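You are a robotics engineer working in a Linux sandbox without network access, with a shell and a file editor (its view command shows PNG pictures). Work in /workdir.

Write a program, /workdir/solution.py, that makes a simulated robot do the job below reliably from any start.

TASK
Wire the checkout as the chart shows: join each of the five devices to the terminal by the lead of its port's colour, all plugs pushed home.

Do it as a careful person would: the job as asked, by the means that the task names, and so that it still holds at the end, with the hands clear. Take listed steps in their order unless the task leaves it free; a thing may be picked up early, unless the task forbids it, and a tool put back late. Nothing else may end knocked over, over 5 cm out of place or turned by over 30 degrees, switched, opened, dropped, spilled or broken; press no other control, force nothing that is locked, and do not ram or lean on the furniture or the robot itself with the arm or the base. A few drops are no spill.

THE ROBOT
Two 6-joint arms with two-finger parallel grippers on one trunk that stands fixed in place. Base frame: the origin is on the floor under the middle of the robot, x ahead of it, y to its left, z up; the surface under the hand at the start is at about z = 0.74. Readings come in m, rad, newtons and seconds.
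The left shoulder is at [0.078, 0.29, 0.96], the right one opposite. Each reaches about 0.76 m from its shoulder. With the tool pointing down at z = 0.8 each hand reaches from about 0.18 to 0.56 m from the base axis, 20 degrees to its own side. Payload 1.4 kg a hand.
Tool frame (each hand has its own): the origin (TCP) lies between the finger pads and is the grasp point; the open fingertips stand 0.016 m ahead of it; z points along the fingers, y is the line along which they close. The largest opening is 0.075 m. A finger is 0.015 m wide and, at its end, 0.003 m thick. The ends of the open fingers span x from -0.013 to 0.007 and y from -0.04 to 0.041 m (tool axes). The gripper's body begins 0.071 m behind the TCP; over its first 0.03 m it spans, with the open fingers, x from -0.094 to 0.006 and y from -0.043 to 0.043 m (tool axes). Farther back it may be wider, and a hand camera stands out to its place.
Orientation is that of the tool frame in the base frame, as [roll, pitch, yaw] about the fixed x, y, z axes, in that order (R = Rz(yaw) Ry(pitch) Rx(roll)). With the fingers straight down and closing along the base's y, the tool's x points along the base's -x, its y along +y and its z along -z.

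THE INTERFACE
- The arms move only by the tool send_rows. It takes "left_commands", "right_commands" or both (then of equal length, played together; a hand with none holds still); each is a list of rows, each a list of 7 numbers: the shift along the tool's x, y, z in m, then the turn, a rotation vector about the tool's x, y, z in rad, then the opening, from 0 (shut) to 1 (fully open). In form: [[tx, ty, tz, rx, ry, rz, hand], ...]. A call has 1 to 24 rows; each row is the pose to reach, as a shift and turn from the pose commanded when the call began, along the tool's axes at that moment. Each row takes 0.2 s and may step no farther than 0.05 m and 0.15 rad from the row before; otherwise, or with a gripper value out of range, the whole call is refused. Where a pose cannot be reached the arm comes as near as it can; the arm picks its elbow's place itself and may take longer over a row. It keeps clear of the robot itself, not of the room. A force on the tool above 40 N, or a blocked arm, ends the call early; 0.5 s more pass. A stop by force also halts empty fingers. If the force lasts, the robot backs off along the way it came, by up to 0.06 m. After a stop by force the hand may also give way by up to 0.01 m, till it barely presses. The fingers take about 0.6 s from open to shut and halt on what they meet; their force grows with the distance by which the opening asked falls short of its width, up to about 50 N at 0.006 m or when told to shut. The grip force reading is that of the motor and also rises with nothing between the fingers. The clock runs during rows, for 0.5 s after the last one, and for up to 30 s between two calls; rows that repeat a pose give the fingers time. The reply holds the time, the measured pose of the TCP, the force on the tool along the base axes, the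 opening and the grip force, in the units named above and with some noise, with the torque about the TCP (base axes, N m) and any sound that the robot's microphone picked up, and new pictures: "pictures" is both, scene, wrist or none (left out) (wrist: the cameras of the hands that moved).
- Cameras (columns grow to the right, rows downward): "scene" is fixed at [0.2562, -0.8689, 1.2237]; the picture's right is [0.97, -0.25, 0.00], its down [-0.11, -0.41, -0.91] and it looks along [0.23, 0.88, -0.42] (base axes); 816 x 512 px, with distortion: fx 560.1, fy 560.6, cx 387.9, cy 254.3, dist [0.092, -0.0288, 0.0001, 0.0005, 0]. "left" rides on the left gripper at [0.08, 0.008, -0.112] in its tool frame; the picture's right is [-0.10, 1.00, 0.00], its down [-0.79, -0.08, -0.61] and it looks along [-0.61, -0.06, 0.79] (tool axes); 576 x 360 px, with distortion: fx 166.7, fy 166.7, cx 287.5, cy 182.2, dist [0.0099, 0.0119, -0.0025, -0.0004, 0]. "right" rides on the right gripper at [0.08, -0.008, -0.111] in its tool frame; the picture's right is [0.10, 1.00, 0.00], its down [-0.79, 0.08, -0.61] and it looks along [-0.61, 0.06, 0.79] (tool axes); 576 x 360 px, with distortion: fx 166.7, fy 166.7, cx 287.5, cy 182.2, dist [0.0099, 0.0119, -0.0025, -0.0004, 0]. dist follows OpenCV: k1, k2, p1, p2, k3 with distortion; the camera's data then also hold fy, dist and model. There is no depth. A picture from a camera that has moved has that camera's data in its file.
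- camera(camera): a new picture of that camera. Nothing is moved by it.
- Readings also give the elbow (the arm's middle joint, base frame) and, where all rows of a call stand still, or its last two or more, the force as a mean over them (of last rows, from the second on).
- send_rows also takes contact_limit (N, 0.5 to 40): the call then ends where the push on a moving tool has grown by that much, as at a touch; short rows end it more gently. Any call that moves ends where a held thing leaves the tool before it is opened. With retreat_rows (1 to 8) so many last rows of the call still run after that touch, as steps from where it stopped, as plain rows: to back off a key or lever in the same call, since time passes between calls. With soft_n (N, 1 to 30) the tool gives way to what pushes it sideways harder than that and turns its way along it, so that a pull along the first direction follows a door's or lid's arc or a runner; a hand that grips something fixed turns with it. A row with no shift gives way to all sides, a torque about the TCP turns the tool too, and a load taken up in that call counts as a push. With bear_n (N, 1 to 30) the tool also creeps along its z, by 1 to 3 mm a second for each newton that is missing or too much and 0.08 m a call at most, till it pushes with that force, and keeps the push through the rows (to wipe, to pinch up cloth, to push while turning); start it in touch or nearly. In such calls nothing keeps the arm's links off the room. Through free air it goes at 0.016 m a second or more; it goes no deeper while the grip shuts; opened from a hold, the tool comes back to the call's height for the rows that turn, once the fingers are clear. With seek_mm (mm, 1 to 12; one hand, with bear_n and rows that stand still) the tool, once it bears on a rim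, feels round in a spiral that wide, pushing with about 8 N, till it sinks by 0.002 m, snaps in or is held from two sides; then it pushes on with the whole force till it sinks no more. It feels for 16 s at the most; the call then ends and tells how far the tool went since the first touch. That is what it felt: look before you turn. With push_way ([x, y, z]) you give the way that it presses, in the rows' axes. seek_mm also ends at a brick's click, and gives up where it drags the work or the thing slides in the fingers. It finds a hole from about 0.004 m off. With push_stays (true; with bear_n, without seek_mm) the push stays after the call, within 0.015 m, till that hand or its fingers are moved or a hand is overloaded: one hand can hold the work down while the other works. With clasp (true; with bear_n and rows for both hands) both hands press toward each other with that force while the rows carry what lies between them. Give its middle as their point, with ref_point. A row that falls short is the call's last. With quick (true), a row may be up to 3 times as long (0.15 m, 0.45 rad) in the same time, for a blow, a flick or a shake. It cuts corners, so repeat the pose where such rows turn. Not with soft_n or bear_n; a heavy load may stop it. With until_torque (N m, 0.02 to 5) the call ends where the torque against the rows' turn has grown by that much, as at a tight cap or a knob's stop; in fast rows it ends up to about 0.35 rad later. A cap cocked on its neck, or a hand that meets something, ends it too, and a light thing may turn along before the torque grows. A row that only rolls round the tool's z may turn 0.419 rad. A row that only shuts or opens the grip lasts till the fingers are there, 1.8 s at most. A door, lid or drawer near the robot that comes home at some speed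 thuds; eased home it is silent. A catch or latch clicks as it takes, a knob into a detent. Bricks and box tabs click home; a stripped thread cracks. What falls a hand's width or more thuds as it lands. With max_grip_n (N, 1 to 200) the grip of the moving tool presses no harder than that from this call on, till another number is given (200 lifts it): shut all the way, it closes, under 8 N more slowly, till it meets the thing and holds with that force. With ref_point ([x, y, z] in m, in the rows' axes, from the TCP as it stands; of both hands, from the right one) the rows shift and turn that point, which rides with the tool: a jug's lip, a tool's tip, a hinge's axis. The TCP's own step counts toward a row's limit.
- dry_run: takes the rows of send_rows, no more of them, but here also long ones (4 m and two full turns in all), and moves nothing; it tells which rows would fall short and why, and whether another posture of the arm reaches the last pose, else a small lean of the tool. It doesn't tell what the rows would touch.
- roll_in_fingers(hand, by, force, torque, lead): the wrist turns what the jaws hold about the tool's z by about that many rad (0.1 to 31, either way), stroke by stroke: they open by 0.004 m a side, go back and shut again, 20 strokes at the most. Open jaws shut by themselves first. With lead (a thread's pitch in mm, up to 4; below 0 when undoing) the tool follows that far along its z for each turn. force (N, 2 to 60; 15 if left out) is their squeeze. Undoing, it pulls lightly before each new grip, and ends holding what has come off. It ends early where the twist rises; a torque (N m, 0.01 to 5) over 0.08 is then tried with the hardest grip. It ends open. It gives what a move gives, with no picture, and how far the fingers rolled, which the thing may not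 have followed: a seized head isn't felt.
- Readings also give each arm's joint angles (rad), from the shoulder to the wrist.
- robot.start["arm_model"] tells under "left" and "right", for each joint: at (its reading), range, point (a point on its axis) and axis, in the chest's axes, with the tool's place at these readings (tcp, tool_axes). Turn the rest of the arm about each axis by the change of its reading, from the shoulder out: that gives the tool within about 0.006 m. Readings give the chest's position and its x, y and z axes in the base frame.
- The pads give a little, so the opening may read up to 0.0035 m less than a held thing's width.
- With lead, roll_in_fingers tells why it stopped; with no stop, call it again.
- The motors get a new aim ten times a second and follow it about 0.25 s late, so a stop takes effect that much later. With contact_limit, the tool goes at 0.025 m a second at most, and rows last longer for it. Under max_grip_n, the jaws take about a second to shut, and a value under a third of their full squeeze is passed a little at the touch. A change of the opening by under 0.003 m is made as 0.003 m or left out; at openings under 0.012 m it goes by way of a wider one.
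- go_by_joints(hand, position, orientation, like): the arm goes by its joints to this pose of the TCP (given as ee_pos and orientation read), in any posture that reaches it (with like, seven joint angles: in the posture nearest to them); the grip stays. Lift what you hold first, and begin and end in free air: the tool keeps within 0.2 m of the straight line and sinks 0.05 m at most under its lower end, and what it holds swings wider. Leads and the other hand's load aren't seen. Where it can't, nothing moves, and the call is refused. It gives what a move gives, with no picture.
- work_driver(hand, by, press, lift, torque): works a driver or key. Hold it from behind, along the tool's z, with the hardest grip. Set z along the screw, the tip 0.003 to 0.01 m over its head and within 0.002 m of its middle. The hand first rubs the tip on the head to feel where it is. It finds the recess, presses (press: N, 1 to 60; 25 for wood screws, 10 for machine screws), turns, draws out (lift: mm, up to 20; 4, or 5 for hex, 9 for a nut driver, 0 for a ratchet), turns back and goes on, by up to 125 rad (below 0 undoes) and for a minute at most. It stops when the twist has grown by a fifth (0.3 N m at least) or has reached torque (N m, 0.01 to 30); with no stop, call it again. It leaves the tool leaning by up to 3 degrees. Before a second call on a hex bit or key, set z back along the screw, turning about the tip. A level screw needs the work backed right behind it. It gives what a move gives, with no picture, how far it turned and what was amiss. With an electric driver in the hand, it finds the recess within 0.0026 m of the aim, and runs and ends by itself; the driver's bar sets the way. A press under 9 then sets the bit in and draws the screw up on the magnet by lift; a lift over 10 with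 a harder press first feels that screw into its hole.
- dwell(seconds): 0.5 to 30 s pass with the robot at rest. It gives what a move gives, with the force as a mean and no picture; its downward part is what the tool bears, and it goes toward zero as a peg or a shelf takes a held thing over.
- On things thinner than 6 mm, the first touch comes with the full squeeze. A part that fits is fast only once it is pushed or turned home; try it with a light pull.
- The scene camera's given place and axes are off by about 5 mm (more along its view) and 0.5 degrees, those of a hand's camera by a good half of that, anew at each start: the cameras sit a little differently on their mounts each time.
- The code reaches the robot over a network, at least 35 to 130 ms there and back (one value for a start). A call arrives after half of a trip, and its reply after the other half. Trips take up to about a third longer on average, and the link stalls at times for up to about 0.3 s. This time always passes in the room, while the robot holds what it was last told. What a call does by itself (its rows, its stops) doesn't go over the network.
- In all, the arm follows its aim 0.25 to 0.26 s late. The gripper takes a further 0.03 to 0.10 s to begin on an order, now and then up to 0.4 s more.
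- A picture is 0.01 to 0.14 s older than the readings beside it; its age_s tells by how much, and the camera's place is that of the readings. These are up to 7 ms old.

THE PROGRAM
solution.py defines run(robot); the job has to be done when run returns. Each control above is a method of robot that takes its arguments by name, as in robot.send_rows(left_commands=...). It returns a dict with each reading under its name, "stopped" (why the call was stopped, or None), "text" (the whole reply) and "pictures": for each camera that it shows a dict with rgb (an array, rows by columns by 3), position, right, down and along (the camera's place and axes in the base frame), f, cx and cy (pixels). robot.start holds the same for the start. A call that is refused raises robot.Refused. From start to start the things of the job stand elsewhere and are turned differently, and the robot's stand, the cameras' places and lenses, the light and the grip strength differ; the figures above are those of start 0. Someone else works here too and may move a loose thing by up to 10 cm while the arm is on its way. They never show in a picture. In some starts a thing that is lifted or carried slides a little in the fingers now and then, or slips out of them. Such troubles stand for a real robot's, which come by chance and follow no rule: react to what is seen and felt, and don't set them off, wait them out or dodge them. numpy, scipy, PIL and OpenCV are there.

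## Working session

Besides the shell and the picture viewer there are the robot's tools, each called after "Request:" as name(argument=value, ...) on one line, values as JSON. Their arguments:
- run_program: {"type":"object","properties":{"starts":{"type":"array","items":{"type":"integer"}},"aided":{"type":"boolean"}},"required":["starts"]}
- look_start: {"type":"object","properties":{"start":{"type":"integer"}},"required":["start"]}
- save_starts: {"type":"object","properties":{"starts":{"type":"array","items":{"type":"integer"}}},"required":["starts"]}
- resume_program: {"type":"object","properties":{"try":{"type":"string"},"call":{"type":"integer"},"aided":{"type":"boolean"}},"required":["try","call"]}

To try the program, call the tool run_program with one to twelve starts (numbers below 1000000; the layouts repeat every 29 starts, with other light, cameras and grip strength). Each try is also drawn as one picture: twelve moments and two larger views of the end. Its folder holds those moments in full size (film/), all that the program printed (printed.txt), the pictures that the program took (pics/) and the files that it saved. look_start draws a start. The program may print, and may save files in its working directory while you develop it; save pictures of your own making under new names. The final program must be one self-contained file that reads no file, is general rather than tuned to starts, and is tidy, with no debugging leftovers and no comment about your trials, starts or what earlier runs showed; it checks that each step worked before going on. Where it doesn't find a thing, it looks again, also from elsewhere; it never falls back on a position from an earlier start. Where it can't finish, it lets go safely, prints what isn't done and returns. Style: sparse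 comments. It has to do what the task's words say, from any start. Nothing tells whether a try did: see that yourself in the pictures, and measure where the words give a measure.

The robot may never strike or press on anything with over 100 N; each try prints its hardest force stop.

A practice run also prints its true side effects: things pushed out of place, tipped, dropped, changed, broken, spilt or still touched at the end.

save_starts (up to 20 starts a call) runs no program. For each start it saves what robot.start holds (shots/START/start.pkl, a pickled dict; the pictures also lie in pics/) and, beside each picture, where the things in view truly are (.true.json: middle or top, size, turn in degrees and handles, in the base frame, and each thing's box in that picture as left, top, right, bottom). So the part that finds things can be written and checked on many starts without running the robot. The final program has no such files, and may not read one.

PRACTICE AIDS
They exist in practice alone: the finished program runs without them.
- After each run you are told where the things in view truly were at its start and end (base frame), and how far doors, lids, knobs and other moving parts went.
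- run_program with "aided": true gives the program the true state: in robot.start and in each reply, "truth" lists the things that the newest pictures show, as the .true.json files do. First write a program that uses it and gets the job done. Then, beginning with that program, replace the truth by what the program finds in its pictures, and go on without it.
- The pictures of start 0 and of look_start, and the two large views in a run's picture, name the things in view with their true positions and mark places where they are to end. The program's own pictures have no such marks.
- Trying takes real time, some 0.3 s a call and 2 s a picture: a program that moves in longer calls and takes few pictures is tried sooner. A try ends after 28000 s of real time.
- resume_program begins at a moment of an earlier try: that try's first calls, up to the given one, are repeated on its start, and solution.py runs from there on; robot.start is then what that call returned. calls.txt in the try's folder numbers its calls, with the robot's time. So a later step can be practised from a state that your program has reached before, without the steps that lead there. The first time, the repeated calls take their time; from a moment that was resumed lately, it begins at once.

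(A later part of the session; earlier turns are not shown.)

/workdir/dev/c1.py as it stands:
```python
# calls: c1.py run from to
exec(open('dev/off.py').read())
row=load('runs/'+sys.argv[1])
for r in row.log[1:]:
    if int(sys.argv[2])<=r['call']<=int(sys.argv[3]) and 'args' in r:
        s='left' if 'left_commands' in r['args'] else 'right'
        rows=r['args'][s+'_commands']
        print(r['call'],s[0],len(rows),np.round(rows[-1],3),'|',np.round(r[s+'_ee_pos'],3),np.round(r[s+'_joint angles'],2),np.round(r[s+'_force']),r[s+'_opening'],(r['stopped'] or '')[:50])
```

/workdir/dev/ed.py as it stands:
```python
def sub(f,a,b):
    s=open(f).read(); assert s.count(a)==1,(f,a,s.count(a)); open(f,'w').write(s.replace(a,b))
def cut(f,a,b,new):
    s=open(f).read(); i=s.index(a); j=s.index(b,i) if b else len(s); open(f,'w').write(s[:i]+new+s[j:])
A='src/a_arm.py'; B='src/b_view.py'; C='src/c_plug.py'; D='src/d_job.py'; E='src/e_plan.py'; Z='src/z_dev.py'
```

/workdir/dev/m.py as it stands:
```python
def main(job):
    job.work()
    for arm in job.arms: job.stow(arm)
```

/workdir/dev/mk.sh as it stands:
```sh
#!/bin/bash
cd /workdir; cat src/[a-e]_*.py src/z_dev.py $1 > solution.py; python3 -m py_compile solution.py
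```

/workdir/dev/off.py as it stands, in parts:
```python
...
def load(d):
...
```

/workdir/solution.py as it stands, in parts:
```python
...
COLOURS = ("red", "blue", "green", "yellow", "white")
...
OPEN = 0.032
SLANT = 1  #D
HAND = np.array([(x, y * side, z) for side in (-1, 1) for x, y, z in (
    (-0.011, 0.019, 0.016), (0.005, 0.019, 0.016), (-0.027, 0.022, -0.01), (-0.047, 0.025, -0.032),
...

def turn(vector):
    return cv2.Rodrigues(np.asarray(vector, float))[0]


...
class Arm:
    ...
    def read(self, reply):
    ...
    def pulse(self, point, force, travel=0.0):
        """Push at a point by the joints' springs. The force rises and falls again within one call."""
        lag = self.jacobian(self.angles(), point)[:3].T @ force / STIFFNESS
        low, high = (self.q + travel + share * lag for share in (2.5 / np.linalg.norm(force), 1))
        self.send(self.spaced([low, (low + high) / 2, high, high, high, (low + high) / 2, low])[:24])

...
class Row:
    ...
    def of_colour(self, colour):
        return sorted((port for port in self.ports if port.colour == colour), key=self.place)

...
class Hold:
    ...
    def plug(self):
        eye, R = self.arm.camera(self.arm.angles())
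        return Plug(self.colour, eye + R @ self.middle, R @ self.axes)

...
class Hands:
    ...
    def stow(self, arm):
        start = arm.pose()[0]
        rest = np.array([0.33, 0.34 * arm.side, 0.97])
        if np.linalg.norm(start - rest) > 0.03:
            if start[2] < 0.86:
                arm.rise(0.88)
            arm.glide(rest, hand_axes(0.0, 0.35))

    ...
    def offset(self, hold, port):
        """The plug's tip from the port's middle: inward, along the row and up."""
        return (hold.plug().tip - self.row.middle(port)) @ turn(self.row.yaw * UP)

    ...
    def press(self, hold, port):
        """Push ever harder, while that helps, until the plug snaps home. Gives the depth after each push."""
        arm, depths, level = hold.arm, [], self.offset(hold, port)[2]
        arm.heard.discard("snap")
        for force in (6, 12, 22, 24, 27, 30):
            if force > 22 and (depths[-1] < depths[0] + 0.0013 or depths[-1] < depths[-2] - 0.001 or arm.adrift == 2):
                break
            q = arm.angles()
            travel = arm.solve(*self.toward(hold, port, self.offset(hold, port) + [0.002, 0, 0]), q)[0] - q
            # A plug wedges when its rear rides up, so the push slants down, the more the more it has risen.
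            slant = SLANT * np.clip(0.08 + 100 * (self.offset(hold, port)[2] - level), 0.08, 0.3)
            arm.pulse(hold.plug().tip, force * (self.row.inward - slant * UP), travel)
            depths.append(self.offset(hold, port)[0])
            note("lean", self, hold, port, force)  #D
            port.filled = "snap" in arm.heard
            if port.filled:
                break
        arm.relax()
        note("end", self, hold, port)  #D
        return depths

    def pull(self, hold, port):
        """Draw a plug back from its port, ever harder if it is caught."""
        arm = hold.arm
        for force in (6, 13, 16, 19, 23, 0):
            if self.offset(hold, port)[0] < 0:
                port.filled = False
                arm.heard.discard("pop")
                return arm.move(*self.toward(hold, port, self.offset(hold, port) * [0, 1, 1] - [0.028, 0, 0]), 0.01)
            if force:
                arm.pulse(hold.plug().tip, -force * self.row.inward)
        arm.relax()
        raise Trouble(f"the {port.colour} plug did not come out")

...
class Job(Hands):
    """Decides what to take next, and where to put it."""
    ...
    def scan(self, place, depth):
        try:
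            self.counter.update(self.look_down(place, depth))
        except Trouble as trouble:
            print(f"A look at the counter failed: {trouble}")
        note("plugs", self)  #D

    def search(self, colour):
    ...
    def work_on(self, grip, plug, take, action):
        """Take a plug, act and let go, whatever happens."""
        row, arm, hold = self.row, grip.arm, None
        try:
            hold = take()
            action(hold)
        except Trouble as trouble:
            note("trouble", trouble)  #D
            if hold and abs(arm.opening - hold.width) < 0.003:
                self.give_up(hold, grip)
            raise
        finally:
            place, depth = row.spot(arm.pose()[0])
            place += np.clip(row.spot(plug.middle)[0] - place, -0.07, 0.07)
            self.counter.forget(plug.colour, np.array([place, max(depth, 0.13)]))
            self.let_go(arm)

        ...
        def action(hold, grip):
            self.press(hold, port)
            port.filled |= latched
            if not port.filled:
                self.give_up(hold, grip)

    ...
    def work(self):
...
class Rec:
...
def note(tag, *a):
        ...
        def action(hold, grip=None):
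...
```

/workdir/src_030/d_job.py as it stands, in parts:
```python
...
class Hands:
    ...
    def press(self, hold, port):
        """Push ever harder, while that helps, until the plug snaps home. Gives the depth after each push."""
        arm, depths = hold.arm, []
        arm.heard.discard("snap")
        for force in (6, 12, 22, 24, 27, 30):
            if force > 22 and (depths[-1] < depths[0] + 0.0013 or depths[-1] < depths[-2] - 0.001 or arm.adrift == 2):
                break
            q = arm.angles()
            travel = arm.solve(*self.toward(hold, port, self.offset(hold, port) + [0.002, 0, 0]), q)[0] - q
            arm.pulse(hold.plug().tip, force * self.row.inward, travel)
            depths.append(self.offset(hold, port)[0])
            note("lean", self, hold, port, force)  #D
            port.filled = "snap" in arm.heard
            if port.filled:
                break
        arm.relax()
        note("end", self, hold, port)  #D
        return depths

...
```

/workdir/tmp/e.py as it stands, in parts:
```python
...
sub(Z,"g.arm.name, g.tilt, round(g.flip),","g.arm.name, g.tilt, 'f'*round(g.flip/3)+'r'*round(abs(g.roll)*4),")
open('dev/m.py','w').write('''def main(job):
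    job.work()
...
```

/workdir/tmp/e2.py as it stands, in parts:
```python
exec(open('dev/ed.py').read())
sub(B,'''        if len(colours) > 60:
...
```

```bash
cd /workdir; awk '($1>=98 && $1<=122)||($1>=372 && $1<=396)' runs/031_start14/notes.txt | grep -v look | cut -c1-140 | awk '!/step/ || ++n%3==0'; echo; awk '$1>=200 && $1<=282' runs/031_start23/notes.txt | grep -v look| cut -c1-140| awk '!/step/ || ++n%3==0'; python3 dev/c1.py 031_start23 222 232
```

```text
100 shut [ 0.1 -0.1  0.6] 0.0167 lift 0.004
100 hold true 5 moved [0.1 1.1 0. ] [-0.  -0.   0.1] tip [0.1 1.1 0. ] score 0.94 from tcp [  8.9   1.  -14.8] pitch 0.0
100 route [[-0.313, 0.094, -0.224], [-0.33, 0.06, -0.001]]
103 check true 6 moved [ 0.2 -0.   0.5] [-0. -0.  0.] tip [ 0.2 -0.   0.5] score 0.85 from tcp [  9.1   1.  -14.3] pitch 0.9
108   step [-13.8   0.9   1.1] [-0.1  0.8 -0. ] [ 481. -305.  776.] -90.0 94
112   step [-2.4  0.6  0.1] [-0.1  0.7 -0.2] [ 492. -304.  775.] -90.0 94
115   step [ 3.2  0.4 -0.7] [-0.   1.3  0.1] [ 497. -305.  775.] -90.0 93
117   lean [ 4.9  0.4 -2.2] [-0.   1.4  0.1] 6 [ 499. -305.  773.] -90.0 93
118   lean [ 6.7  0.6 -2.8] [-0.   1.   0.1] 12 [ 501. -305.  772.] -90.0 94
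119   lean [10.8  0.2 -2.6] [ 0.  0. -0.] 22 [ 505. -305.  772.] -90.0 94
120   lean [11.7 -0.  -2.4] [ 0.2  0.8 -0.1] 24 [ 505. -305.  773.] -90.0 93
121   STOPPED stopped in row 10 (right hand): the arm was blocked; the commanded pos
121   lean [10.9  0.3 -2.5] [0.2 1.3 0. ] 27 [ 505. -305.  773.] -90.0 93
122   end [10.8  0.2 -2.8] [0.2 1.3 0. ] [ 505. -305.  773.] -90.0 93
122 RESULT 1 False [ 4.9  6.7 10.8 11.7 10.9]
373 shut [-0.3  0.1 -0.5] 0.017 lift 0.004
373 hold true 5 moved [-0.8  1.3  0. ] [ 0.  -0.  -0.1] tip [-0.8  1.2  0. ] score 0.69 from tcp [  8.6   1.3 -13.7] pitch 0.0
373 route [[-0.311, 0.095, -0.168], [-0.27, 0.06, 0.0]]
376 check true 6 moved [-0.   0.2  0.2] [ 0. -0. -0.] tip [-0.   0.2  0.2] score 0.60 from tcp [  8.6   1.5 -13.6] pitch 1.1
376 slid true 6 moved [-0.6  0.1  1.4] [ 0. -0. -0.] tip [-0.6  0.1  1.4] score 0.82 from tcp [  8.    1.5 -12.4] pitch 1.1
376 slid true 6 moved [-1.8  0.1  1.2] [ 1.1 -4.1 -0.7] tip [-1.9 -0.3  3.3] score 0.88 from tcp [  5.9   1.3 -13. ] pitch 5.1
380   step [-21.3  -0.5  -0.8] [0.1 0.9 0.1] [ 473. -305.  775.] -89.0 94
384   step [-5.2 -1.1  1.1] [ 0.1  0.7 -0.2] [ 489. -306.  777.] -89.0 94
387   step [2.3 0.4 0.7] [-0.   1.1 -0. ] [ 496. -305.  777.] -89.0 94
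390   step [ 3.8  0.3 -2.4] [-0.   1.4  0. ] [ 498. -305.  774.] -89.0 93
391   lean [ 4.7  0.3 -2.1] [-0.  1.  0.] 6 [ 498. -305.  774.] -89.0 94
392   lean [ 5.  -0.3 -2.4] [0.3 1.  0.1] 12 [ 499. -305.  773.] -89.0 94
393   lean [11.1 -0.5 -2.9] [ 0.4 -0.3 -0.1] 22 [ 505. -305.  772.] -90.0 95
394   lean [11.8 -0.2 -2.8] [ 0.4  0.4 -0.1] 24 [ 505. -305.  772.] -90.0 94
395   STOPPED stopped in row 9 (right hand): the arm was blocked; the commanded pose
395   lean [10.8 -0.1 -3. ] [ 0.5  1.3 -0.1] 27 [ 505. -305.  773.] -90.0 93
396   end [10.8 -0.3 -3.3] [ 0.6  1.2 -0.2] [ 505. -305.  773.] -90.0 93
396 RESULT 1 False [ 4.7  5.  11.1 11.8 10.8]

203   step [-13.    1.1   1.2] [ 0.   0.5 -0. ] [ 435. -254.  774.] -90.0 90
207   step [-3.3 -0.3  0.7] [-0.2  1.  -0. ] [ 445. -255.  774.] -90.0 90
210   step [ 0.5 -0.2 -0.1] [ 0.1  1.3 -0. ] [ 449. -255.  774.] -90.0 89
213   lean [ 3.4 -0.2  1.5] [-0.   1.1  0. ] 6 [ 451. -255.  774.] -90.0 89
214   lean [ 8.2 -0.1  1.6] [ 0.1  0.7 -0.1] 12 [ 456. -255.  774.] -90.0 89
215    ['heard: snap']
215   lean [14.1 -0.   2.3] [ 0.   0.3 -0.1] 22 [ 461. -255.  775.] -90.0 88
216   end [13.3 -0.1  1.9] [ 0.   0.4 -0.1] [ 461. -255.  775.] -90.0 88
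216 RESULT 0 True [ 3.4  8.2 14.1]
222 trouble the white plug did not come out
231 TROUBLE the white plug did not come out
233 plugs r:(-29 74 8),(80 87 7) b: g: y:(-237 80 -9),(-348 94 6) w:(-146 72 29)
233 ==== wire white [-145.5   72.1] 29 right 0.6  -> -255.0 t 303.7
238 low [ 0.4025 -0.1418  0.7491] 27.6 0.82
247 shut [9.8 3.3 5.4] 0.0168 lift 0.004
247 hold true 1 moved [ 2.6 -0.1  0. ] [0.  0.  0.2] tip [ 2.6  0.  -0. ] score 0.46 from tcp [  1.4  -0.2 -19.6] pitch -0.0
247 route [[-0.147, 0.069, 0.488], [-0.286, 0.06, 0.012]]
250 check true 2 moved [-0.6 -0.3 -1.1] [ 0. -0.  0.] tip [-0.6 -0.3 -1.1] score 0.22 from tcp [  0.8  -0.5 -20.8] pitch 0.8
250 slid true 2 moved [5.8 0.1 5.5] [-0.  0. -0.] tip [5.8 0.1 5.5] score 0.83 from tcp [  7.3  -0.1 -14.2] pitch 0.8
250 slid true 2 moved [2.5 0.2 5.3] [-0.2 -6.7  0.8] tip [2.2 0.6 8.8] score 0.75 from tcp [  2.2  -0.  -14.7] pitch 7.5
250 taken slid
253   step [-25.1  -2.7   4. ] [-0.5  0.7 -0.6] [ 422. -258.  778.] -90.0 91
256   step [-24.3  -2.3  -0.1] [-0.9  1.9 -0.1] [ 423. -259.  775.] -90.0 91
259   step [-23.6  -1.2  -2.7] [-0.5  2.2  0.1] [ 424. -258.  773.] -90.0 94
262   step [-21.8  -0.5  -2.7] [0.  1.9 0. ] [ 425. -258.  772.] -90.0 96
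265 trouble the right arm fell short
265 route [[-0.257, 0.05, 0.013], [-0.266, 0.128, 0.012]]
280 TROUBLE the right arm fell short
222 r 1 [-0.023  0.001 -0.    -0.    -0.065  0.012  0.   ] | [ 0.45  -0.254  0.792] [0.14 0.43 0.   2.17 0.   1.66 0.14] [-8. -0. -0.] 0.0168 
223 r 7 [ 0.022 -0.001 -0.002  0.005  0.079 -0.008  0.   ] | [ 0.45  -0.254  0.792] [0.14 0.43 0.   2.16 0.02 1.65 0.14] [-0. -1. -0.] 0.0168 
224 r 11 [ 0.    -0.    -0.001  0.     0.011  0.     0.   ] | [ 0.45  -0.254  0.792] [0.13 0.44 0.   2.15 0.04 1.65 0.14] [-5. -0. -1.] 0.0168 
225 r 11 [-0.    -0.    -0.     0.001  0.009  0.004  0.   ] | [ 0.45  -0.255  0.793] [0.13 0.44 0.   2.13 0.06 1.65 0.14] [-2. -1. -0.] 0.0168 
226 r 15 [-0.    -0.001 -0.     0.004  0.013 -0.001  0.   ] | [ 0.45  -0.255  0.793] [0.13 0.44 0.   2.12 0.08 1.65 0.14] [ 1.  0. -1.] 0.0168 
227 r 15 [-0.     0.    -0.     0.003  0.009  0.001  0.   ] | [ 0.45  -0.254  0.793] [0.14 0.45 0.   2.11 0.1  1.65 0.14] [-5.  0.  0.] 0.0168 
228 r 1 [-0.023  0.003 -0.    -0.006 -0.069  0.008  0.   ] | [ 0.451 -0.254  0.794] [0.14 0.45 0.   2.11 0.1  1.65 0.14] [-6. -1. -4.] 0.0168 
229 r 3 [-0.001 -0.    -0.     0.     0.     0.001  0.36 ] | [ 0.455 -0.254  0.797] [0.14 0.45 0.   2.1  0.1  1.66 0.14] [-2. -1. -0.] 0.0266 
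230 r 4 [-0.011 -0.    -0.028  0.    -0.    -0.     0.36 ] | [ 0.453 -0.254  0.822] [0.14 0.38 0.   2.07 0.19 1.66 0.15] [-0. -1. -4.] 0.0266 
231 r 2 [-0.021 -0.    -0.04  -0.    -0.     0.     0.36 ] | [ 0.452 -0.252  0.867] [0.14 0.28 0.   2.   0.36 1.66 0.15] [ 2.  0. -3.] 0.0266 
232 r 5 [ 0.078 -0.013 -0.061 -0.009  0.516 -0.032  0.   ] | [ 0.353 -0.261  0.888] [0.12 0.31 0.   1.84 0.99 1.58 0.12] [-2.  1. -1.] 0.0 
```

```bash
cd /workdir; cat > tmp/e3.py <<'E'
exec(open('dev/ed.py').read())
sub(A,"SLANT = 1  #D\n","")
sub(D,"arm, depths, level = hold.arm, [], self.offset(hold, port)[2]","arm, depths = hold.arm, []")
cut(D,"            # A plug wedges when","            arm.pulse(hold.plug().tip, force * (self",'''            # A plug wedges when its rear rides up or sinks, so the push slants against that.
            slant = np.clip(0.06 + 80 * self.offset(hold, port)[2], -0.2, 0.3)
''')
sub(D,"(6, 13, 16, 19, 23, 0)","(6, 13, 16, 19, 23, 27, 0)")
sub(A,'''def turn(vector):''','''FAULTS = (Trouble, ValueError, IndexError, cv2.error)


def turn(vector):''')
sub(E,'''            action(hold)
        except Trouble as trouble:
            note("trouble", trouble)  #D
''','''            action(hold)
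        except FAULTS:
            note("trouble", traceback.format_exc().split("\\n")[-2])  #D
''')
sub(E,'''            except Trouble as trouble:
                note("TROUBLE", trouble)  #D
                if order:
''','''            except FAULTS as trouble:
                note("TROUBLE", trouble if isinstance(trouble, Trouble) else traceback.format_exc())  #D
                if order:
''')
s=open(E).read().rstrip('\n')+'''

    def finish(self):
        """Take the hands clear, and tell what is not done."""
        for arm in sorted(self.arms, key=lambda arm: arm is not self.active):
            try:
                self.stow(arm)
            except FAULTS as trouble:
                print(f"The {arm.name} hand is not back at rest: {trouble}")
        left = [colour for colour in COLOURS if sum(port.filled for port in self.row.of_colour(colour)) < 2]
        print(f"Not wired: the {', '.join(left)} lead." if left else "All ten plugs are home.")


def run(robot):
    job = Job(robot)
    try:
        job.work()
    except FAULTS as trouble:
        print(f"The work was broken off: {trouble}")
    job.finish()
'''
open(E,'w').write(s)
open('dev/m.py','w').write('''def main(job):
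    job.work()
    job.finish()
''')
open('dev/fin.sh','w').write('''#!/bin/bash
cd /workdir; cat src/[a-e]_*.py | grep -v '#D$' > solution.py; python3 -m py_compile solution.py; wc -l solution.py
''')
E
python3 tmp/e3.py; chmod +x dev/fin.sh; dev/mk.sh dev/m.py; ls shots/7 shots/7/pics; python3 - <<'E'
import json
for s in (7,24):
    import glob
    f=glob.glob(f'/workdir/shots/{s}/pics/*scene.true.json')[0]
    T=json.load(open(f)); T=T if isinstance(T,list) else T.get('things',T)
    for t in T: print(s,{k:v for k,v in t.items() if k in('name','centre','yaw')})
E
```

```text
shots/7:
pics
start.pkl

shots/7/pics:
000_left.json
000_left.png
000_left.true.json
000_right.json
000_right.png
000_right.true.json
000_scene.json
000_scene.png
000_scene.true.json
7 {'name': 'blue lead', 'centre': [0.284, 0.407, 0.743]}
7 {'name': 'blue plug', 'centre': [0.28, 0.472, 0.748], 'yaw': -52.0}
7 {'name': 'blue plug', 'centre': [0.346, 0.386, 0.748], 'yaw': -52.0}
7 {'name': 'red lead', 'centre': [0.401, 0.29, 0.743]}
7 {'name': 'red plug', 'centre': [0.386, 0.353, 0.748], 'yaw': -44.0}
7 {'name': 'red plug', 'centre': [0.464, 0.279, 0.748], 'yaw': -43.0}
7 {'name': 'green lead', 'centre': [0.147, 0.518, 0.743]}
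7 {'name': 'green plug', 'centre': [0.164, 0.58, 0.748], 'yaw': -72.0}
7 {'name': 'green plug', 'centre': [0.197, 0.477, 0.748], 'yaw': -72.0}
7 {'name': 'yellow lead', 'centre': [0.678, 0.075, 0.743]}
7 {'name': 'yellow plug', 'centre': [0.632, 0.12, 0.748], 'yaw': -13.0}
7 {'name': 'yellow plug', 'centre': [0.738, 0.1, 0.748], 'yaw': -9.0}
7 {'name': 'white lead', 'centre': [0.53, 0.177, 0.743]}
7 {'name': 'white plug', 'centre': [0.509, 0.238, 0.748], 'yaw': -37.0}
7 {'name': 'white plug', 'centre': [0.596, 0.173, 0.748], 'yaw': -37.0}
7 {'name': 'wiring chart', 'centre': [0.624, 0.553, 0.873], 'yaw': -48.0}
24 {'name': 'blue lead', 'centre': [0.251, 0.365, 0.743]}
24 {'name': 'blue plug', 'centre': [0.243, 0.429, 0.748], 'yaw': -49.0}
24 {'name': 'blue plug', 'centre': [0.314, 0.348, 0.748], 'yaw': -49.0}
24 {'name': 'red lead', 'centre': [0.331, 0.223, 0.743]}
24 {'name': 'red plug', 'centre': [0.305, 0.283, 0.748], 'yaw': -34.0}
24 {'name': 'red plug', 'centre': [0.395, 0.223, 0.748], 'yaw': -34.0}
24 {'name': 'green lead', 'centre': [0.122, 0.524, 0.743]}
24 {'name': 'green plug', 'centre': [0.102, 0.585, 0.748], 'yaw': -39.0}
24 {'name': 'green plug', 'centre': [0.186, 0.517, 0.748], 'yaw': -39.0}
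24 {'name': 'yellow lead', 'centre': [0.481, -0.008, 0.743]}
24 {'name': 'yellow plug', 'centre': [0.499, 0.053, 0.748], 'yaw': -74.0}
24 {'name': 'yellow plug', 'centre': [0.528, -0.051, 0.748], 'yaw': -74.0}
24 {'name': 'white lead', 'centre': [0.483, 0.141, 0.743]}
24 {'name': 'white plug', 'centre': [0.454, 0.199, 0.748], 'yaw': -29.0}
24 {'name': 'white plug', 'centre': [0.549, 0.147, 0.748], 'yaw': -29.0}
24 {'name': 'wiring chart', 'centre': [0.584, 0.541, 0.873], 'yaw': -46.0}
```

Request:
run_program(starts=[0,1,2,3,4,5,6,10,12,14,22,25], aided=true)

```text
start 0: the program ran to its end; ended at 779 s after 631 calls; force stops 0; side effects: none; picture: runs/032_start0/film.png
truly, at the start (base frame, m): blue lead middle [0.376, 0.122, 0.743]; blue plug middle [0.398, 0.183, 0.748], turned -76.0 degrees; blue plug middle [0.425, 0.079, 0.748], turned -75.0 degrees; red lead middle [0.451, -0.019, 0.743]; red plug middle [0.487, 0.035, 0.748], turned -91.0 degrees; red plug middle [0.486, -0.073, 0.748], turned -91.0 degrees; green lead middle [0.443, 0.257, 0.743]; green plug middle [0.478, 0.31, 0.748], turned -90.0 degrees; green plug middle [0.477, 0.202, 0.748], turned -90.0 degrees; yellow lead middle [0.455, -0.379, 0.743]; yellow plug middle [0.469, -0.317, 0.748], turned -70.0 degrees; yellow plug middle [0.506, -0.418, 0.748], turned -70.0 degrees; white lead middle [0.396, -0.177, 0.743]; white plug middle [0.443, -0.132, 0.748], turned -102.0 degrees; white plug middle [0.421, -0.238, 0.748], turned -102.0 degrees
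truly, at the end (base frame, m): blue lead middle [0.463, 0.14, 0.764]; blue plug middle [0.511, 0.245, 0.774], turned -90.0 degrees; blue plug middle [0.511, 0.036, 0.774], turned -90.0 degrees; red lead middle [0.473, 0.105, 0.764]; red plug middle [0.509, 0.143, 0.774], turned -90.0 degrees; red plug middle [0.509, 0.072, 0.774], turned -90.0 degrees; green lead middle [0.471, -0.089, 0.761]; green plug middle [0.509, -0.036, 0.774], turned -90.0 degrees; green plug middle [0.509, -0.145, 0.774], turned -90.0 degrees; yellow lead middle [0.459, -0.113, 0.77]; yellow plug middle [0.509, -0.001, 0.774], turned -89.0 degrees; yellow plug middle [0.509, -0.225, 0.774], turned -90.0 degrees; white lead middle [0.461, -0.189, 0.766]; white plug middle [0.511, -0.072, 0.774], turned -90.0 degrees; white plug middle [0.511, -0.305, 0.774], turned -90.0 degrees; orange t-shirt middle [0.461, -0.558, 0.766], its own corners (two of the hem, then the upper outer ends) [[0.468, -0.54, 0.741], [0.41, -0.574, 0.741], [0.374, -0.596, 0.745], [0.534, -0.492, 0.741]], the middle of its top edge [0.346, -0.558, 0.741], 24% lying open
All ten plugs are home.
cpu 63.497079445 FILLED 10 {'red': 0, 'blue': 0, 'green': 0, 'yellow': 1, 'white': 0}

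start 1: the program ran to its end; ended at 775 s after 605 calls; force stops 0; side effects: none; picture: runs/032_start1/film.png
truly, at the start (base frame, m): blue lead middle [0.436, 0.148, 0.743]; blue plug middle [0.492, 0.18, 0.748], turned -116.0 degrees; blue plug middle [0.444, 0.083, 0.748], turned -116.0 degrees; red lead middle [0.389, -0.009, 0.743]; red plug middle [0.441, 0.029, 0.748], turned -111.0 degrees; red plug middle [0.403, -0.072, 0.748], turned -110.0 degrees; green lead middle [0.327, 0.241, 0.743]; green plug middle [0.377, 0.28, 0.748], turned -110.0 degrees; green plug middle [0.341, 0.178, 0.748], turned -110.0 degrees; yellow lead middle [0.419, -0.364, 0.743]; yellow plug middle [0.454, -0.31, 0.748], turned -90.0 degrees; yellow plug middle [0.453, -0.418, 0.748], turned -90.0 degrees; white lead middle [0.455, -0.11, 0.745]; white plug middle [0.498, -0.063, 0.748], turned -100.0 degrees; white plug middle [0.48, -0.169, 0.748], turned -100.0 degrees
truly, at the end (base frame, m): blue lead middle [0.464, 0.14, 0.766]; blue plug middle [0.511, 0.245, 0.774], turned -90.0 degrees; blue plug middle [0.511, 0.036, 0.774], turned -90.0 degrees; red lead middle [0.474, 0.105, 0.761]; red plug middle [0.509, 0.143, 0.774], turned -90.0 degrees; red plug middle [0.509, 0.072, 0.774], turned -90.0 degrees; green lead middle [0.471, -0.089, 0.761]; green plug middle [0.509, -0.036, 0.774], turned -90.0 degrees; green plug middle [0.509, -0.145, 0.774], turned -90.0 degrees; yellow lead middle [0.462, -0.114, 0.766]; yellow plug middle [0.509, -0.001, 0.774], turned -89.0 degrees; yellow plug middle [0.509, -0.225, 0.774], turned -90.0 degrees; white lead middle [0.462, -0.189, 0.769]; white plug middle [0.511, -0.072, 0.774], turned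 -90.0 degrees; white plug middle [0.511, -0.305, 0.774], turned -90.0 degrees; orange t-shirt middle [0.461, -0.558, 0.766], its own corners (two of the hem, then the upper outer ends) [[0.468, -0.54, 0.741], [0.41, -0.574, 0.741], [0.374, -0.596, 0.745], [0.534, -0.492, 0.741]], the middle of its top edge [0.346, -0.558, 0.741], 24% lying open
All ten plugs are home.
cpu 60.277190081 FILLED 10 {'red': 0, 'blue': 0, 'green': 0, 'yellow': 0, 'white': 0}

start 2: the program did not end by itself; ended at 583 s after 506 calls; force stops 0; side effects: none; picture: runs/032_start2/film.png
truly, at the start (base frame, m): blue lead middle [0.322, 0.194, 0.743]; blue plug middle [0.377, 0.23, 0.748], turned -112.0 degrees; blue plug middle [0.336, 0.13, 0.748], turned -112.0 degrees; red lead middle [0.38, 0.064, 0.743]; red plug middle [0.424, 0.114, 0.748], turned -103.0 degrees; red plug middle [0.4, 0.009, 0.748], turned -103.0 degrees; green lead middle [0.383, 0.338, 0.743]; green plug middle [0.398, 0.4, 0.748], turned -71.0 degrees; green plug middle [0.433, 0.297, 0.748], turned -71.0 degrees; yellow lead middle [0.27, -0.26, 0.743]; yellow plug middle [0.287, -0.198, 0.748], turned -73.0 degrees; yellow plug middle [0.318, -0.302, 0.748], turned -73.0 degrees; white lead middle [0.352, -0.104, 0.743]; white plug middle [0.401, -0.061, 0.748], turned -104.0 degrees; white plug middle [0.374, -0.166, 0.748], turned -104.0 degrees
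truly, at the end (base frame, m): blue lead middle [0.414, 0.19, 0.766]; blue plug middle [0.461, 0.295, 0.774], turned -89.0 degrees; blue plug middle [0.461, 0.086, 0.774], turned -90.0 degrees; red lead middle [0.424, 0.148, 0.761]; red plug middle [0.459, 0.193, 0.774], turned -90.0 degrees; red plug middle [0.459, 0.122, 0.774], turned -90.0 degrees; green lead middle [0.342, 0.387, 0.743]; green plug middle [0.39, 0.409, 0.748], turned -126.0 degrees; green plug middle [0.363, 0.345, 0.748], turned -89.0 degrees; yellow lead middle [0.388, 0.0, 0.752]; yellow plug middle [0.459, 0.05, 0.774], turned -90.0 degrees; yellow plug middle [0.357, -0.061, 0.748], turned -156.0 degrees; white lead middle [0.41, -0.139, 0.766]; white plug middle [0.461, -0.022, 0.774], turned -90.0 degrees; white plug middle [0.461, -0.255, 0.774], turned -90.0 degrees; orange t-shirt middle [0.411, -0.508, 0.766], its own corners (two of the hem, then the upper outer ends) [[0.418, -0.49, 0.741], [0.36, -0.524, 0.741], [0.324, -0.546, 0.745], [0.484, -0.442, 0.741]], the middle of its top edge [0.296, -0.508, 0.741], 24% lying open

start 3: the program ran to its end; ended at 739 s after 599 calls; force stops 0; side effects: none; picture: runs/032_start3/film.png
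truly, at the start (base frame, m): blue lead middle [0.417, 0.147, 0.743]; blue plug middle [0.472, 0.182, 0.748], turned -113.0 degrees; blue plug middle [0.429, 0.083, 0.748], turned -113.0 degrees; red lead middle [0.46, 0.043, 0.746]; red plug middle [0.5, 0.095, 0.748], turned -115.0 degrees; red plug middle [0.455, -0.003, 0.748], turned -115.0 degrees; green lead middle [0.342, 0.268, 0.743]; green plug middle [0.35, 0.331, 0.748], turned -65.0 degrees; green plug middle [0.396, 0.233, 0.748], turned -65.0 degrees; yellow lead middle [0.439, -0.37, 0.743]; yellow plug middle [0.486, -0.327, 0.748], turned -105.0 degrees; yellow plug middle [0.458, -0.431, 0.748], turned -105.0 degrees; white lead middle [0.459, -0.104, 0.743]; white plug middle [0.497, -0.052, 0.748], turned -91.0 degrees; white plug middle [0.495, -0.16, 0.748], turned -91.0 degrees
truly, at the end (base frame, m): blue lead middle [0.482, 0.148, 0.769]; blue plug middle [0.511, 0.245, 0.774], turned -90.0 degrees; blue plug middle [0.51, 0.037, 0.775], turned -94.0 degrees; red lead middle [0.482, 0.084, 0.763]; red plug middle [0.509, 0.143, 0.774], turned -90.0 degrees; red plug middle [0.509, 0.072, 0.774], turned -90.0 degrees; green lead middle [0.471, -0.089, 0.761]; green plug middle [0.509, -0.036, 0.774], turned -90.0 degrees; green plug middle [0.509, -0.145, 0.774], turned -90.0 degrees; yellow lead middle [0.461, -0.114, 0.765]; yellow plug middle [0.509, 0.0, 0.774], turned -89.0 degrees; yellow plug middle [0.509, -0.225, 0.774], turned -90.0 degrees; white lead middle [0.461, -0.189, 0.767]; white plug middle [0.511, -0.072, 0.774], turned -90.0 degrees; white plug middle [0.511, -0.305, 0.774], turned -90.0 degrees; orange t-shirt middle [0.461, -0.558, 0.766], its own corners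 (two of the hem, then the upper outer ends) [[0.468, -0.54, 0.741], [0.41, -0.574, 0.741], [0.374, -0.596, 0.745], [0.534, -0.492, 0.741]], the middle of its top edge [0.346, -0.558, 0.741], 24% lying open
All ten plugs are home.
cpu 59.512383757 FILLED 10 {'red': 0, 'blue': 0, 'green': 0, 'yellow': 0, 'white': 0}

start 4: the program ran to its end; ended at 724 s after 571 calls; force stops 0; side effects: none; picture: runs/032_start4/film.png
truly, at the start (base frame, m): blue lead middle [0.424, 0.132, 0.743]; blue plug middle [0.461, 0.185, 0.748], turned -91.0 degrees; blue plug middle [0.46, 0.077, 0.748], turned -90.0 degrees; red lead middle [0.455, -0.031, 0.743]; red plug middle [0.49, 0.023, 0.748], turned -90.0 degrees; red plug middle [0.49, -0.085, 0.748], turned -90.0 degrees; green lead middle [0.322, 0.167, 0.743]; green plug middle [0.361, 0.217, 0.748], turned -95.0 degrees; green plug middle [0.352, 0.11, 0.748], turned -95.0 degrees; yellow lead middle [0.41, -0.339, 0.743]; yellow plug middle [0.447, -0.287, 0.748], turned -94.0 degrees; yellow plug middle [0.441, -0.395, 0.748], turned -93.0 degrees; white lead middle [0.428, -0.189, 0.743]; white plug middle [0.449, -0.128, 0.748], turned -74.0 degrees; white plug middle [0.478, -0.231, 0.748], turned -74.0 degrees
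truly, at the end (base frame, m): blue lead middle [0.463, 0.14, 0.763]; blue plug middle [0.511, 0.245, 0.774], turned -90.0 degrees; blue plug middle [0.511, 0.036, 0.774], turned -90.0 degrees; red lead middle [0.473, 0.104, 0.764]; red plug middle [0.509, 0.143, 0.774], turned -90.0 degrees; red plug middle [0.509, 0.072, 0.774], turned -90.0 degrees; green lead middle [0.471, -0.089, 0.761]; green plug middle [0.509, -0.036, 0.774], turned -90.0 degrees; green plug middle [0.509, -0.145, 0.774], turned -90.0 degrees; yellow lead middle [0.461, -0.113, 0.765]; yellow plug middle [0.509, 0.0, 0.774], turned -90.0 degrees; yellow plug middle [0.509, -0.225, 0.774], turned -90.0 degrees; white lead middle [0.461, -0.189, 0.767]; white plug middle [0.511, -0.072, 0.774], turned -89.0 degrees; white plug middle [0.511, -0.305, 0.774], turned -90.0 degrees; orange t-shirt middle [0.461, -0.558, 0.766], its own corners (two of the hem, then the upper outer ends) [[0.469, -0.54, 0.741], [0.41, -0.574, 0.741], [0.374, -0.596, 0.745], [0.534, -0.492, 0.741]], the middle of its top edge [0.346, -0.558, 0.741], 24% lying open
All ten plugs are home.
cpu 59.706604891 FILLED 10 {'red': 0, 'blue': 0, 'green': 0, 'yellow': 0, 'white': 0}

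start 5: the program ran to its end; ended at 757 s after 630 calls; force stops 0; side effects: none; picture: runs/032_start5/film.png
truly, at the start (base frame, m): blue lead middle [0.398, 0.144, 0.743]; blue plug middle [0.439, 0.195, 0.748], turned -94.0 degrees; blue plug middle [0.431, 0.087, 0.748], turned -94.0 degrees; red lead middle [0.393, -0.026, 0.743]; red plug middle [0.424, 0.031, 0.748], turned -86.0 degrees; red plug middle [0.432, -0.077, 0.748], turned -86.0 degrees; green lead middle [0.306, 0.159, 0.743]; green plug middle [0.343, 0.21, 0.748], turned -93.0 degrees; green plug middle [0.337, 0.103, 0.748], turned -93.0 degrees; yellow lead middle [0.317, -0.263, 0.743]; yellow plug middle [0.346, -0.206, 0.748], turned -85.0 degrees; yellow plug middle [0.355, -0.314, 0.748], turned -85.0 degrees; white lead middle [0.4, -0.165, 0.743]; white plug middle [0.43, -0.125, 0.748], turned -97.0 degrees; white plug middle [0.417, -0.232, 0.748], turned -97.0 degrees
truly, at the end (base frame, m): blue lead middle [0.464, 0.14, 0.766]; blue plug middle [0.511, 0.245, 0.774], turned -90.0 degrees; blue plug middle [0.511, 0.036, 0.774], turned -90.0 degrees; red lead middle [0.474, 0.105, 0.761]; red plug middle [0.509, 0.143, 0.774], turned -90.0 degrees; red plug middle [0.509, 0.072, 0.774], turned -90.0 degrees; green lead middle [0.471, -0.089, 0.76]; green plug middle [0.509, -0.036, 0.774], turned -90.0 degrees; green plug middle [0.509, -0.145, 0.774], turned -90.0 degrees; yellow lead middle [0.461, -0.114, 0.765]; yellow plug middle [0.509, 0.0, 0.774], turned -90.0 degrees; yellow plug middle [0.509, -0.225, 0.774], turned -90.0 degrees; white lead middle [0.472, -0.182, 0.766]; white plug middle [0.511, -0.072, 0.774], turned -90.0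 degrees; white plug middle [0.511, -0.305, 0.774], turned -90.0 degrees; orange t-shirt middle [0.461, -0.558, 0.766], its own corners (two of the hem, then the upper outer ends) [[0.468, -0.54, 0.741], [0.41, -0.574, 0.741], [0.374, -0.596, 0.745], [0.534, -0.492, 0.741]], the middle of its top edge [0.346, -0.558, 0.741], 24% lying open
All ten plugs are home.
cpu 62.762743778 FILLED 10 {'red': 0, 'blue': 0, 'green': 0, 'yellow': 0, 'white': 2}

start 6: the program ran to its end; ended at 702 s after 578 calls; force stops 0; side effects: none; picture: runs/032_start6/film.png
truly, at the start (base frame, m): blue lead middle [0.397, 0.137, 0.743]; blue plug middle [0.441, 0.185, 0.748], turned -98.0 degrees; blue plug middle [0.426, 0.078, 0.748], turned -98.0 degrees; red lead middle [0.404, -0.024, 0.744]; red plug middle [0.439, 0.031, 0.748], turned -90.0 degrees; red plug middle [0.439, -0.078, 0.748], turned -89.0 degrees; green lead middle [0.458, 0.317, 0.743]; green plug middle [0.517, 0.341, 0.748], turned -124.0 degrees; green plug middle [0.456, 0.252, 0.748], turned -124.0 degrees; yellow lead middle [0.344, -0.328, 0.743]; yellow plug middle [0.353, -0.264, 0.748], turned -65.0 degrees; yellow plug middle [0.398, -0.362, 0.748], turned -65.0 degrees; white lead middle [0.315, -0.069, 0.743]; white plug middle [0.332, -0.006, 0.748], turned -71.0 degrees; white plug middle [0.368, -0.108, 0.748], turned -71.0 degrees
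truly, at the end (base frame, m): blue lead middle [0.464, 0.14, 0.766]; blue plug middle [0.511, 0.245, 0.774], turned -90.0 degrees; blue plug middle [0.511, 0.036, 0.774], turned -90.0 degrees; red lead middle [0.474, 0.105, 0.761]; red plug middle [0.509, 0.143, 0.774], turned -90.0 degrees; red plug middle [0.509, 0.072, 0.774], turned -90.0 degrees; green lead middle [0.471, -0.089, 0.761]; green plug middle [0.509, -0.036, 0.774], turned -90.0 degrees; green plug middle [0.509, -0.145, 0.774], turned -90.0 degrees; yellow lead middle [0.461, -0.113, 0.765]; yellow plug middle [0.509, 0.0, 0.774], turned -90.0 degrees; yellow plug middle [0.509, -0.225, 0.773], turned -91.0 degrees; white lead middle [0.461, -0.189, 0.767]; white plug middle [0.511, -0.072, 0.774], turned -90.0 degrees; white plug middle [0.511, -0.305, 0.774], turned -90.0 degrees; orange t-shirt middle [0.461, -0.558, 0.766], its own corners (two of the hem, then the upper outer ends) [[0.468, -0.54, 0.741], [0.41, -0.574, 0.741], [0.374, -0.596, 0.745], [0.534, -0.492, 0.741]], the middle of its top edge [0.346, -0.558, 0.741], 24% lying open
All ten plugs are home.
cpu 58.621750192 FILLED 10 {'red': 0, 'blue': 0, 'green': 0, 'yellow': 0, 'white': 0}

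start 10: the program ran to its end; ended at 757 s after 608 calls; force stops 0; side effects: none; picture: runs/032_start10/film.png
truly, at the start (base frame, m): blue lead middle [0.32, 0.24, 0.743]; blue plug middle [0.368, 0.284, 0.748], turned -103.0 degrees; blue plug middle [0.344, 0.179, 0.748], turned -103.0 degrees; red lead middle [0.367, 0.082, 0.743]; red plug middle [0.408, 0.131, 0.748], turned -97.0 degrees; red plug middle [0.395, 0.024, 0.748], turned -97.0 degrees; green lead middle [0.379, 0.423, 0.743]; green plug middle [0.397, 0.484, 0.748], turned -74.0 degrees; green plug middle [0.427, 0.38, 0.748], turned -74.0 degrees; yellow lead middle [0.371, -0.232, 0.743]; yellow plug middle [0.384, -0.169, 0.748], turned -69.0 degrees; yellow plug middle [0.423, -0.27, 0.748], turned -69.0 degrees; white lead middle [0.379, -0.071, 0.743]; white plug middle [0.416, -0.018, 0.748], turned -90.0 degrees; white plug middle [0.416, -0.126, 0.748], turned -90.0 degrees; orange t-shirt middle [0.411, -0.458, 0.766], its own corners (two of the hem, then the upper outer ends) [[0.419, -0.44, 0.741], [0.36, -0.474, 0.741], [0.324, -0.496, 0.745], [0.484, -0.392, 0.741]], the middle of its top edge [0.296, -0.458, 0.741], 24% lying open
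truly, at the end (base frame, m): blue lead middle [0.414, 0.24, 0.765]; blue plug middle [0.461, 0.345, 0.774], turned -90.0 degrees; blue plug middle [0.461, 0.136, 0.774], turned -90.0 degrees; red lead middle [0.423, 0.21, 0.761]; red plug middle [0.459, 0.243, 0.774], turned -90.0 degrees; red plug middle [0.459, 0.172, 0.774], turned -90.0 degrees; green lead middle [0.421, 0.012, 0.761]; green plug middle [0.459, 0.064, 0.774], turned -90.0 degrees; green plug middle [0.459, -0.045, 0.774], turned -90.0 degrees; yellow lead middle [0.412, -0.012, 0.765]; yellow plug middle [0.459, 0.1, 0.774], turned -89.0 degrees; yellow plug middle [0.459, -0.124, 0.774], turned -92.0 degrees; white lead middle [0.411, -0.089, 0.767]; white plug middle [0.461, 0.028, 0.774], turned -89.0 degrees; white plug middle [0.461, -0.205, 0.774], turned -90.0 degrees; orange t-shirt middle [0.411, -0.458, 0.766], its own corners (two of the hem, then the upper outer ends) [[0.419, -0.44, 0.741], [0.36, -0.474, 0.741], [0.324, -0.496, 0.745], [0.484, -0.392, 0.741]], the middle of its top edge [0.296, -0.458, 0.741], 24% lying open
All ten plugs are home.
cpu 60.349189799 FILLED 10 {'red': 0, 'blue': 0, 'green': 0, 'yellow': 0, 'white': 0}

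start 12: the program ran to its end; ended at 702 s after 574 calls; force stops 0; side effects: none; picture: runs/032_start12/film.png
truly, at the start (base frame, m): blue lead middle [0.396, 0.137, 0.743]; blue plug middle [0.437, 0.188, 0.748], turned -94.0 degrees; blue plug middle [0.429, 0.081, 0.748], turned -94.0 degrees; red lead middle [0.432, -0.016, 0.743]; red plug middle [0.473, 0.034, 0.748], turned -96.0 degrees; red plug middle [0.461, -0.074, 0.748], turned -96.0 degrees; green lead middle [0.344, 0.297, 0.743]; green plug middle [0.389, 0.342, 0.748], turned -102.0 degrees; green plug middle [0.366, 0.236, 0.748], turned -102.0 degrees; yellow lead middle [0.34, -0.245, 0.743]; yellow plug middle [0.347, -0.181, 0.748], turned -64.0 degrees; yellow plug middle [0.394, -0.279, 0.748], turned -64.0 degrees; white lead middle [0.4, -0.18, 0.744]; white plug middle [0.428, -0.118, 0.748], turned -81.0 degrees; white plug middle [0.447, -0.226, 0.748], turned -75.0 degrees
truly, at the end (base frame, m): blue lead middle [0.464, 0.14, 0.766]; blue plug middle [0.511, 0.244, 0.774], turned -90.0 degrees; blue plug middle [0.511, 0.036, 0.774], turned -90.0 degrees; red lead middle [0.474, 0.105, 0.761]; red plug middle [0.509, 0.143, 0.774], turned -90.0 degrees; red plug middle [0.509, 0.072, 0.774], turned -90.0 degrees; green lead middle [0.471, -0.089, 0.762]; green plug middle [0.509, -0.036, 0.774], turned -90.0 degrees; green plug middle [0.509, -0.145, 0.774], turned -90.0 degrees; yellow lead middle [0.459, -0.114, 0.771]; yellow plug middle [0.509, -0.001, 0.774], turned -89.0 degrees; yellow plug middle [0.509, -0.225, 0.774], turned -90.0 degrees; white lead middle [0.461, -0.189, 0.766]; white plug middle [0.511, -0.072, 0.774], turned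 -90.0 degrees; white plug middle [0.511, -0.305, 0.774], turned -90.0 degrees; orange t-shirt middle [0.461, -0.558, 0.766], its own corners (two of the hem, then the upper outer ends) [[0.468, -0.54, 0.741], [0.41, -0.574, 0.741], [0.374, -0.596, 0.745], [0.534, -0.492, 0.741]], the middle of its top edge [0.346, -0.558, 0.741], 24% lying open
All ten plugs are home.
cpu 53.976809858 FILLED 10 {'red': 0, 'blue': 0, 'green': 0, 'yellow': 0, 'white': 0}

start 14: the program ran to its end; ended at 850 s after 656 calls; force stops 0; side effects: none; picture: runs/032_start14/film.png
truly, at the start (base frame, m): blue lead middle [0.41, 0.116, 0.743]; blue plug middle [0.421, 0.18, 0.748], turned -66.0 degrees; blue plug middle [0.465, 0.082, 0.748], turned -66.0 degrees; red lead middle [0.382, -0.019, 0.743]; red plug middle [0.417, 0.035, 0.748], turned -90.0 degrees; red plug middle [0.416, -0.073, 0.748], turned -90.0 degrees; green lead middle [0.444, 0.328, 0.743]; green plug middle [0.469, 0.387, 0.748], turned -81.0 degrees; green plug middle [0.487, 0.28, 0.748], turned -80.0 degrees; yellow lead middle [0.395, -0.324, 0.743]; yellow plug middle [0.433, -0.273, 0.748], turned -94.0 degrees; yellow plug middle [0.425, -0.381, 0.748], turned -94.0 degrees; white lead middle [0.402, -0.176, 0.743]; white plug middle [0.443, -0.125, 0.748], turned -94.0 degrees; white plug middle [0.436, -0.233, 0.748], turned -94.0 degrees
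truly, at the end (base frame, m): blue lead middle [0.464, 0.14, 0.766]; blue plug middle [0.511, 0.245, 0.774], turned -90.0 degrees; blue plug middle [0.511, 0.036, 0.774], turned -90.0 degrees; red lead middle [0.474, 0.105, 0.761]; red plug middle [0.509, 0.143, 0.774], turned -90.0 degrees; red plug middle [0.509, 0.072, 0.774], turned -89.0 degrees; green lead middle [0.471, -0.089, 0.76]; green plug middle [0.509, -0.036, 0.774], turned -90.0 degrees; green plug middle [0.509, -0.145, 0.774], turned -90.0 degrees; yellow lead middle [0.461, -0.113, 0.765]; yellow plug middle [0.509, 0.0, 0.774], turned -90.0 degrees; yellow plug middle [0.509, -0.225, 0.774], turned -90.0 degrees; white lead middle [0.461, -0.189, 0.767]; white plug middle [0.511, -0.072, 0.774], turned -90.0 degrees; white plug middle [0.511, -0.305, 0.774], turned -90.0 degrees; orange t-shirt middle [0.461, -0.558, 0.766], its own corners (two of the hem, then the upper outer ends) [[0.468, -0.54, 0.741], [0.41, -0.574, 0.741], [0.374, -0.596, 0.745], [0.534, -0.492, 0.741]], the middle of its top edge [0.346, -0.558, 0.741], 24% lying open
All ten plugs are home.
cpu 59.517437812 FILLED 10 {'red': 0, 'blue': 0, 'green': 0, 'yellow': 0, 'white': 0}

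start 22: the program ran to its end; ended at 819 s after 666 calls; force stops 0; side effects: none; picture: runs/032_start22/film.png
truly, at the start (base frame, m): blue lead middle [0.419, 0.238, 0.743]; blue plug middle [0.47, 0.278, 0.748], turned -108.0 degrees; blue plug middle [0.437, 0.175, 0.748], turned -108.0 degrees; red lead middle [0.443, 0.079, 0.743]; red plug middle [0.478, 0.133, 0.748], turned -90.0 degrees; red plug middle [0.478, 0.025, 0.748], turned -90.0 degrees; green lead middle [0.407, 0.408, 0.743]; green plug middle [0.454, 0.45, 0.748], turned -105.0 degrees; green plug middle [0.425, 0.346, 0.748], turned -105.0 degrees; yellow lead middle [0.403, -0.275, 0.743]; yellow plug middle [0.415, -0.212, 0.748], turned -68.0 degrees; yellow plug middle [0.455, -0.312, 0.748], turned -68.0 degrees; white lead middle [0.41, -0.065, 0.743]; white plug middle [0.463, -0.027, 0.748], turned -110.0 degrees; white plug middle [0.427, -0.129, 0.748], turned -110.0 degrees; orange t-shirt middle [0.461, -0.458, 0.766], its own corners (two of the hem, then the upper outer ends) [[0.469, -0.44, 0.741], [0.41, -0.474, 0.741], [0.374, -0.496, 0.745], [0.534, -0.392, 0.741]], the middle of its top edge [0.346, -0.458, 0.741], 24% lying open
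truly, at the end (base frame, m): blue lead middle [0.464, 0.24, 0.763]; blue plug middle [0.511, 0.345, 0.774], turned -89.0 degrees; blue plug middle [0.511, 0.136, 0.774], turned -90.0 degrees; red lead middle [0.473, 0.204, 0.764]; red plug middle [0.509, 0.243, 0.774], turned -90.0 degrees; red plug middle [0.509, 0.172, 0.773], turned -90.0 degrees; green lead middle [0.454, 0.026, 0.766]; green plug middle [0.509, 0.064, 0.774], turned -90.0 degrees; green plug middle [0.509, -0.045, 0.774], turned -90.0 degrees; yellow lead middle [0.46, -0.015, 0.767]; yellow plug middle [0.509, 0.099, 0.774], turned -88.0 degrees; yellow plug middle [0.509, -0.125, 0.774], turned -92.0 degrees; white lead middle [0.465, -0.09, 0.761]; white plug middle [0.511, 0.028, 0.774], turned -90.0 degrees; white plug middle [0.511, -0.205, 0.774], turned -91.0 degrees; orange t-shirt middle [0.461, -0.458, 0.766], its own corners (two of the hem, then the upper outer ends) [[0.469, -0.44, 0.741], [0.41, -0.474, 0.741], [0.374, -0.496, 0.745], [0.534, -0.392, 0.741]], the middle of its top edge [0.346, -0.458, 0.741], 24% lying open
All ten plugs are home.
cpu 68.73902313 FILLED 10 {'red': 0, 'blue': 0, 'green': 0, 'yellow': 0, 'white': 0}

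start 25: the program ran to its end; ended at 836 s after 693 calls; force stops 0; side effects: none; picture: runs/032_start25/film.png
truly, at the start (base frame, m): blue lead middle [0.376, 0.143, 0.743]; blue plug middle [0.414, 0.196, 0.748], turned -91.0 degrees; blue plug middle [0.412, 0.088, 0.748], turned -91.0 degrees; red lead middle [0.337, -0.015, 0.743]; red plug middle [0.357, 0.041, 0.748], turned -78.0 degrees; red plug middle [0.379, -0.064, 0.748], turned -78.0 degrees; green lead middle [0.268, 0.184, 0.743]; green plug middle [0.315, 0.227, 0.748], turned -105.0 degrees; green plug middle [0.287, 0.123, 0.748], turned -105.0 degrees; yellow lead middle [0.368, -0.368, 0.743]; yellow plug middle [0.373, -0.304, 0.748], turned -62.0 degrees; yellow plug middle [0.424, -0.399, 0.748], turned -62.0 degrees; white lead middle [0.294, -0.128, 0.743]; white plug middle [0.293, -0.064, 0.748], turned -55.0 degrees; white plug middle [0.355, -0.152, 0.748], turned -55.0 degrees
truly, at the end (base frame, m): blue lead middle [0.414, 0.141, 0.766]; blue plug middle [0.461, 0.245, 0.774], turned -90.0 degrees; blue plug middle [0.461, 0.036, 0.774], turned -90.0 degrees; red lead middle [0.423, 0.104, 0.76]; red plug middle [0.459, 0.143, 0.773], turned -91.0 degrees; red plug middle [0.459, 0.072, 0.774], turned -90.0 degrees; green lead middle [0.421, -0.088, 0.76]; green plug middle [0.459, -0.036, 0.773], turned -90.0 degrees; green plug middle [0.459, -0.145, 0.774], turned -90.0 degrees; yellow lead middle [0.411, -0.113, 0.764]; yellow plug middle [0.459, 0.0, 0.774], turned -90.0 degrees; yellow plug middle [0.458, -0.225, 0.773], turned -91.0 degrees; white lead middle [0.411, -0.189, 0.766]; white plug middle [0.461, -0.072, 0.774], turned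 -90.0 degrees; white plug middle [0.461, -0.305, 0.774], turned -90.0 degrees; orange t-shirt middle [0.411, -0.558, 0.766], its own corners (two of the hem, then the upper outer ends) [[0.418, -0.54, 0.741], [0.36, -0.574, 0.741], [0.324, -0.596, 0.745], [0.484, -0.492, 0.741]], the middle of its top edge [0.296, -0.558, 0.741], 24% lying open
All ten plugs are home.
cpu 63.511331834 FILLED 10 {'red': 0, 'blue': 0, 'green': 0, 'yellow': 0, 'white': 0}
```

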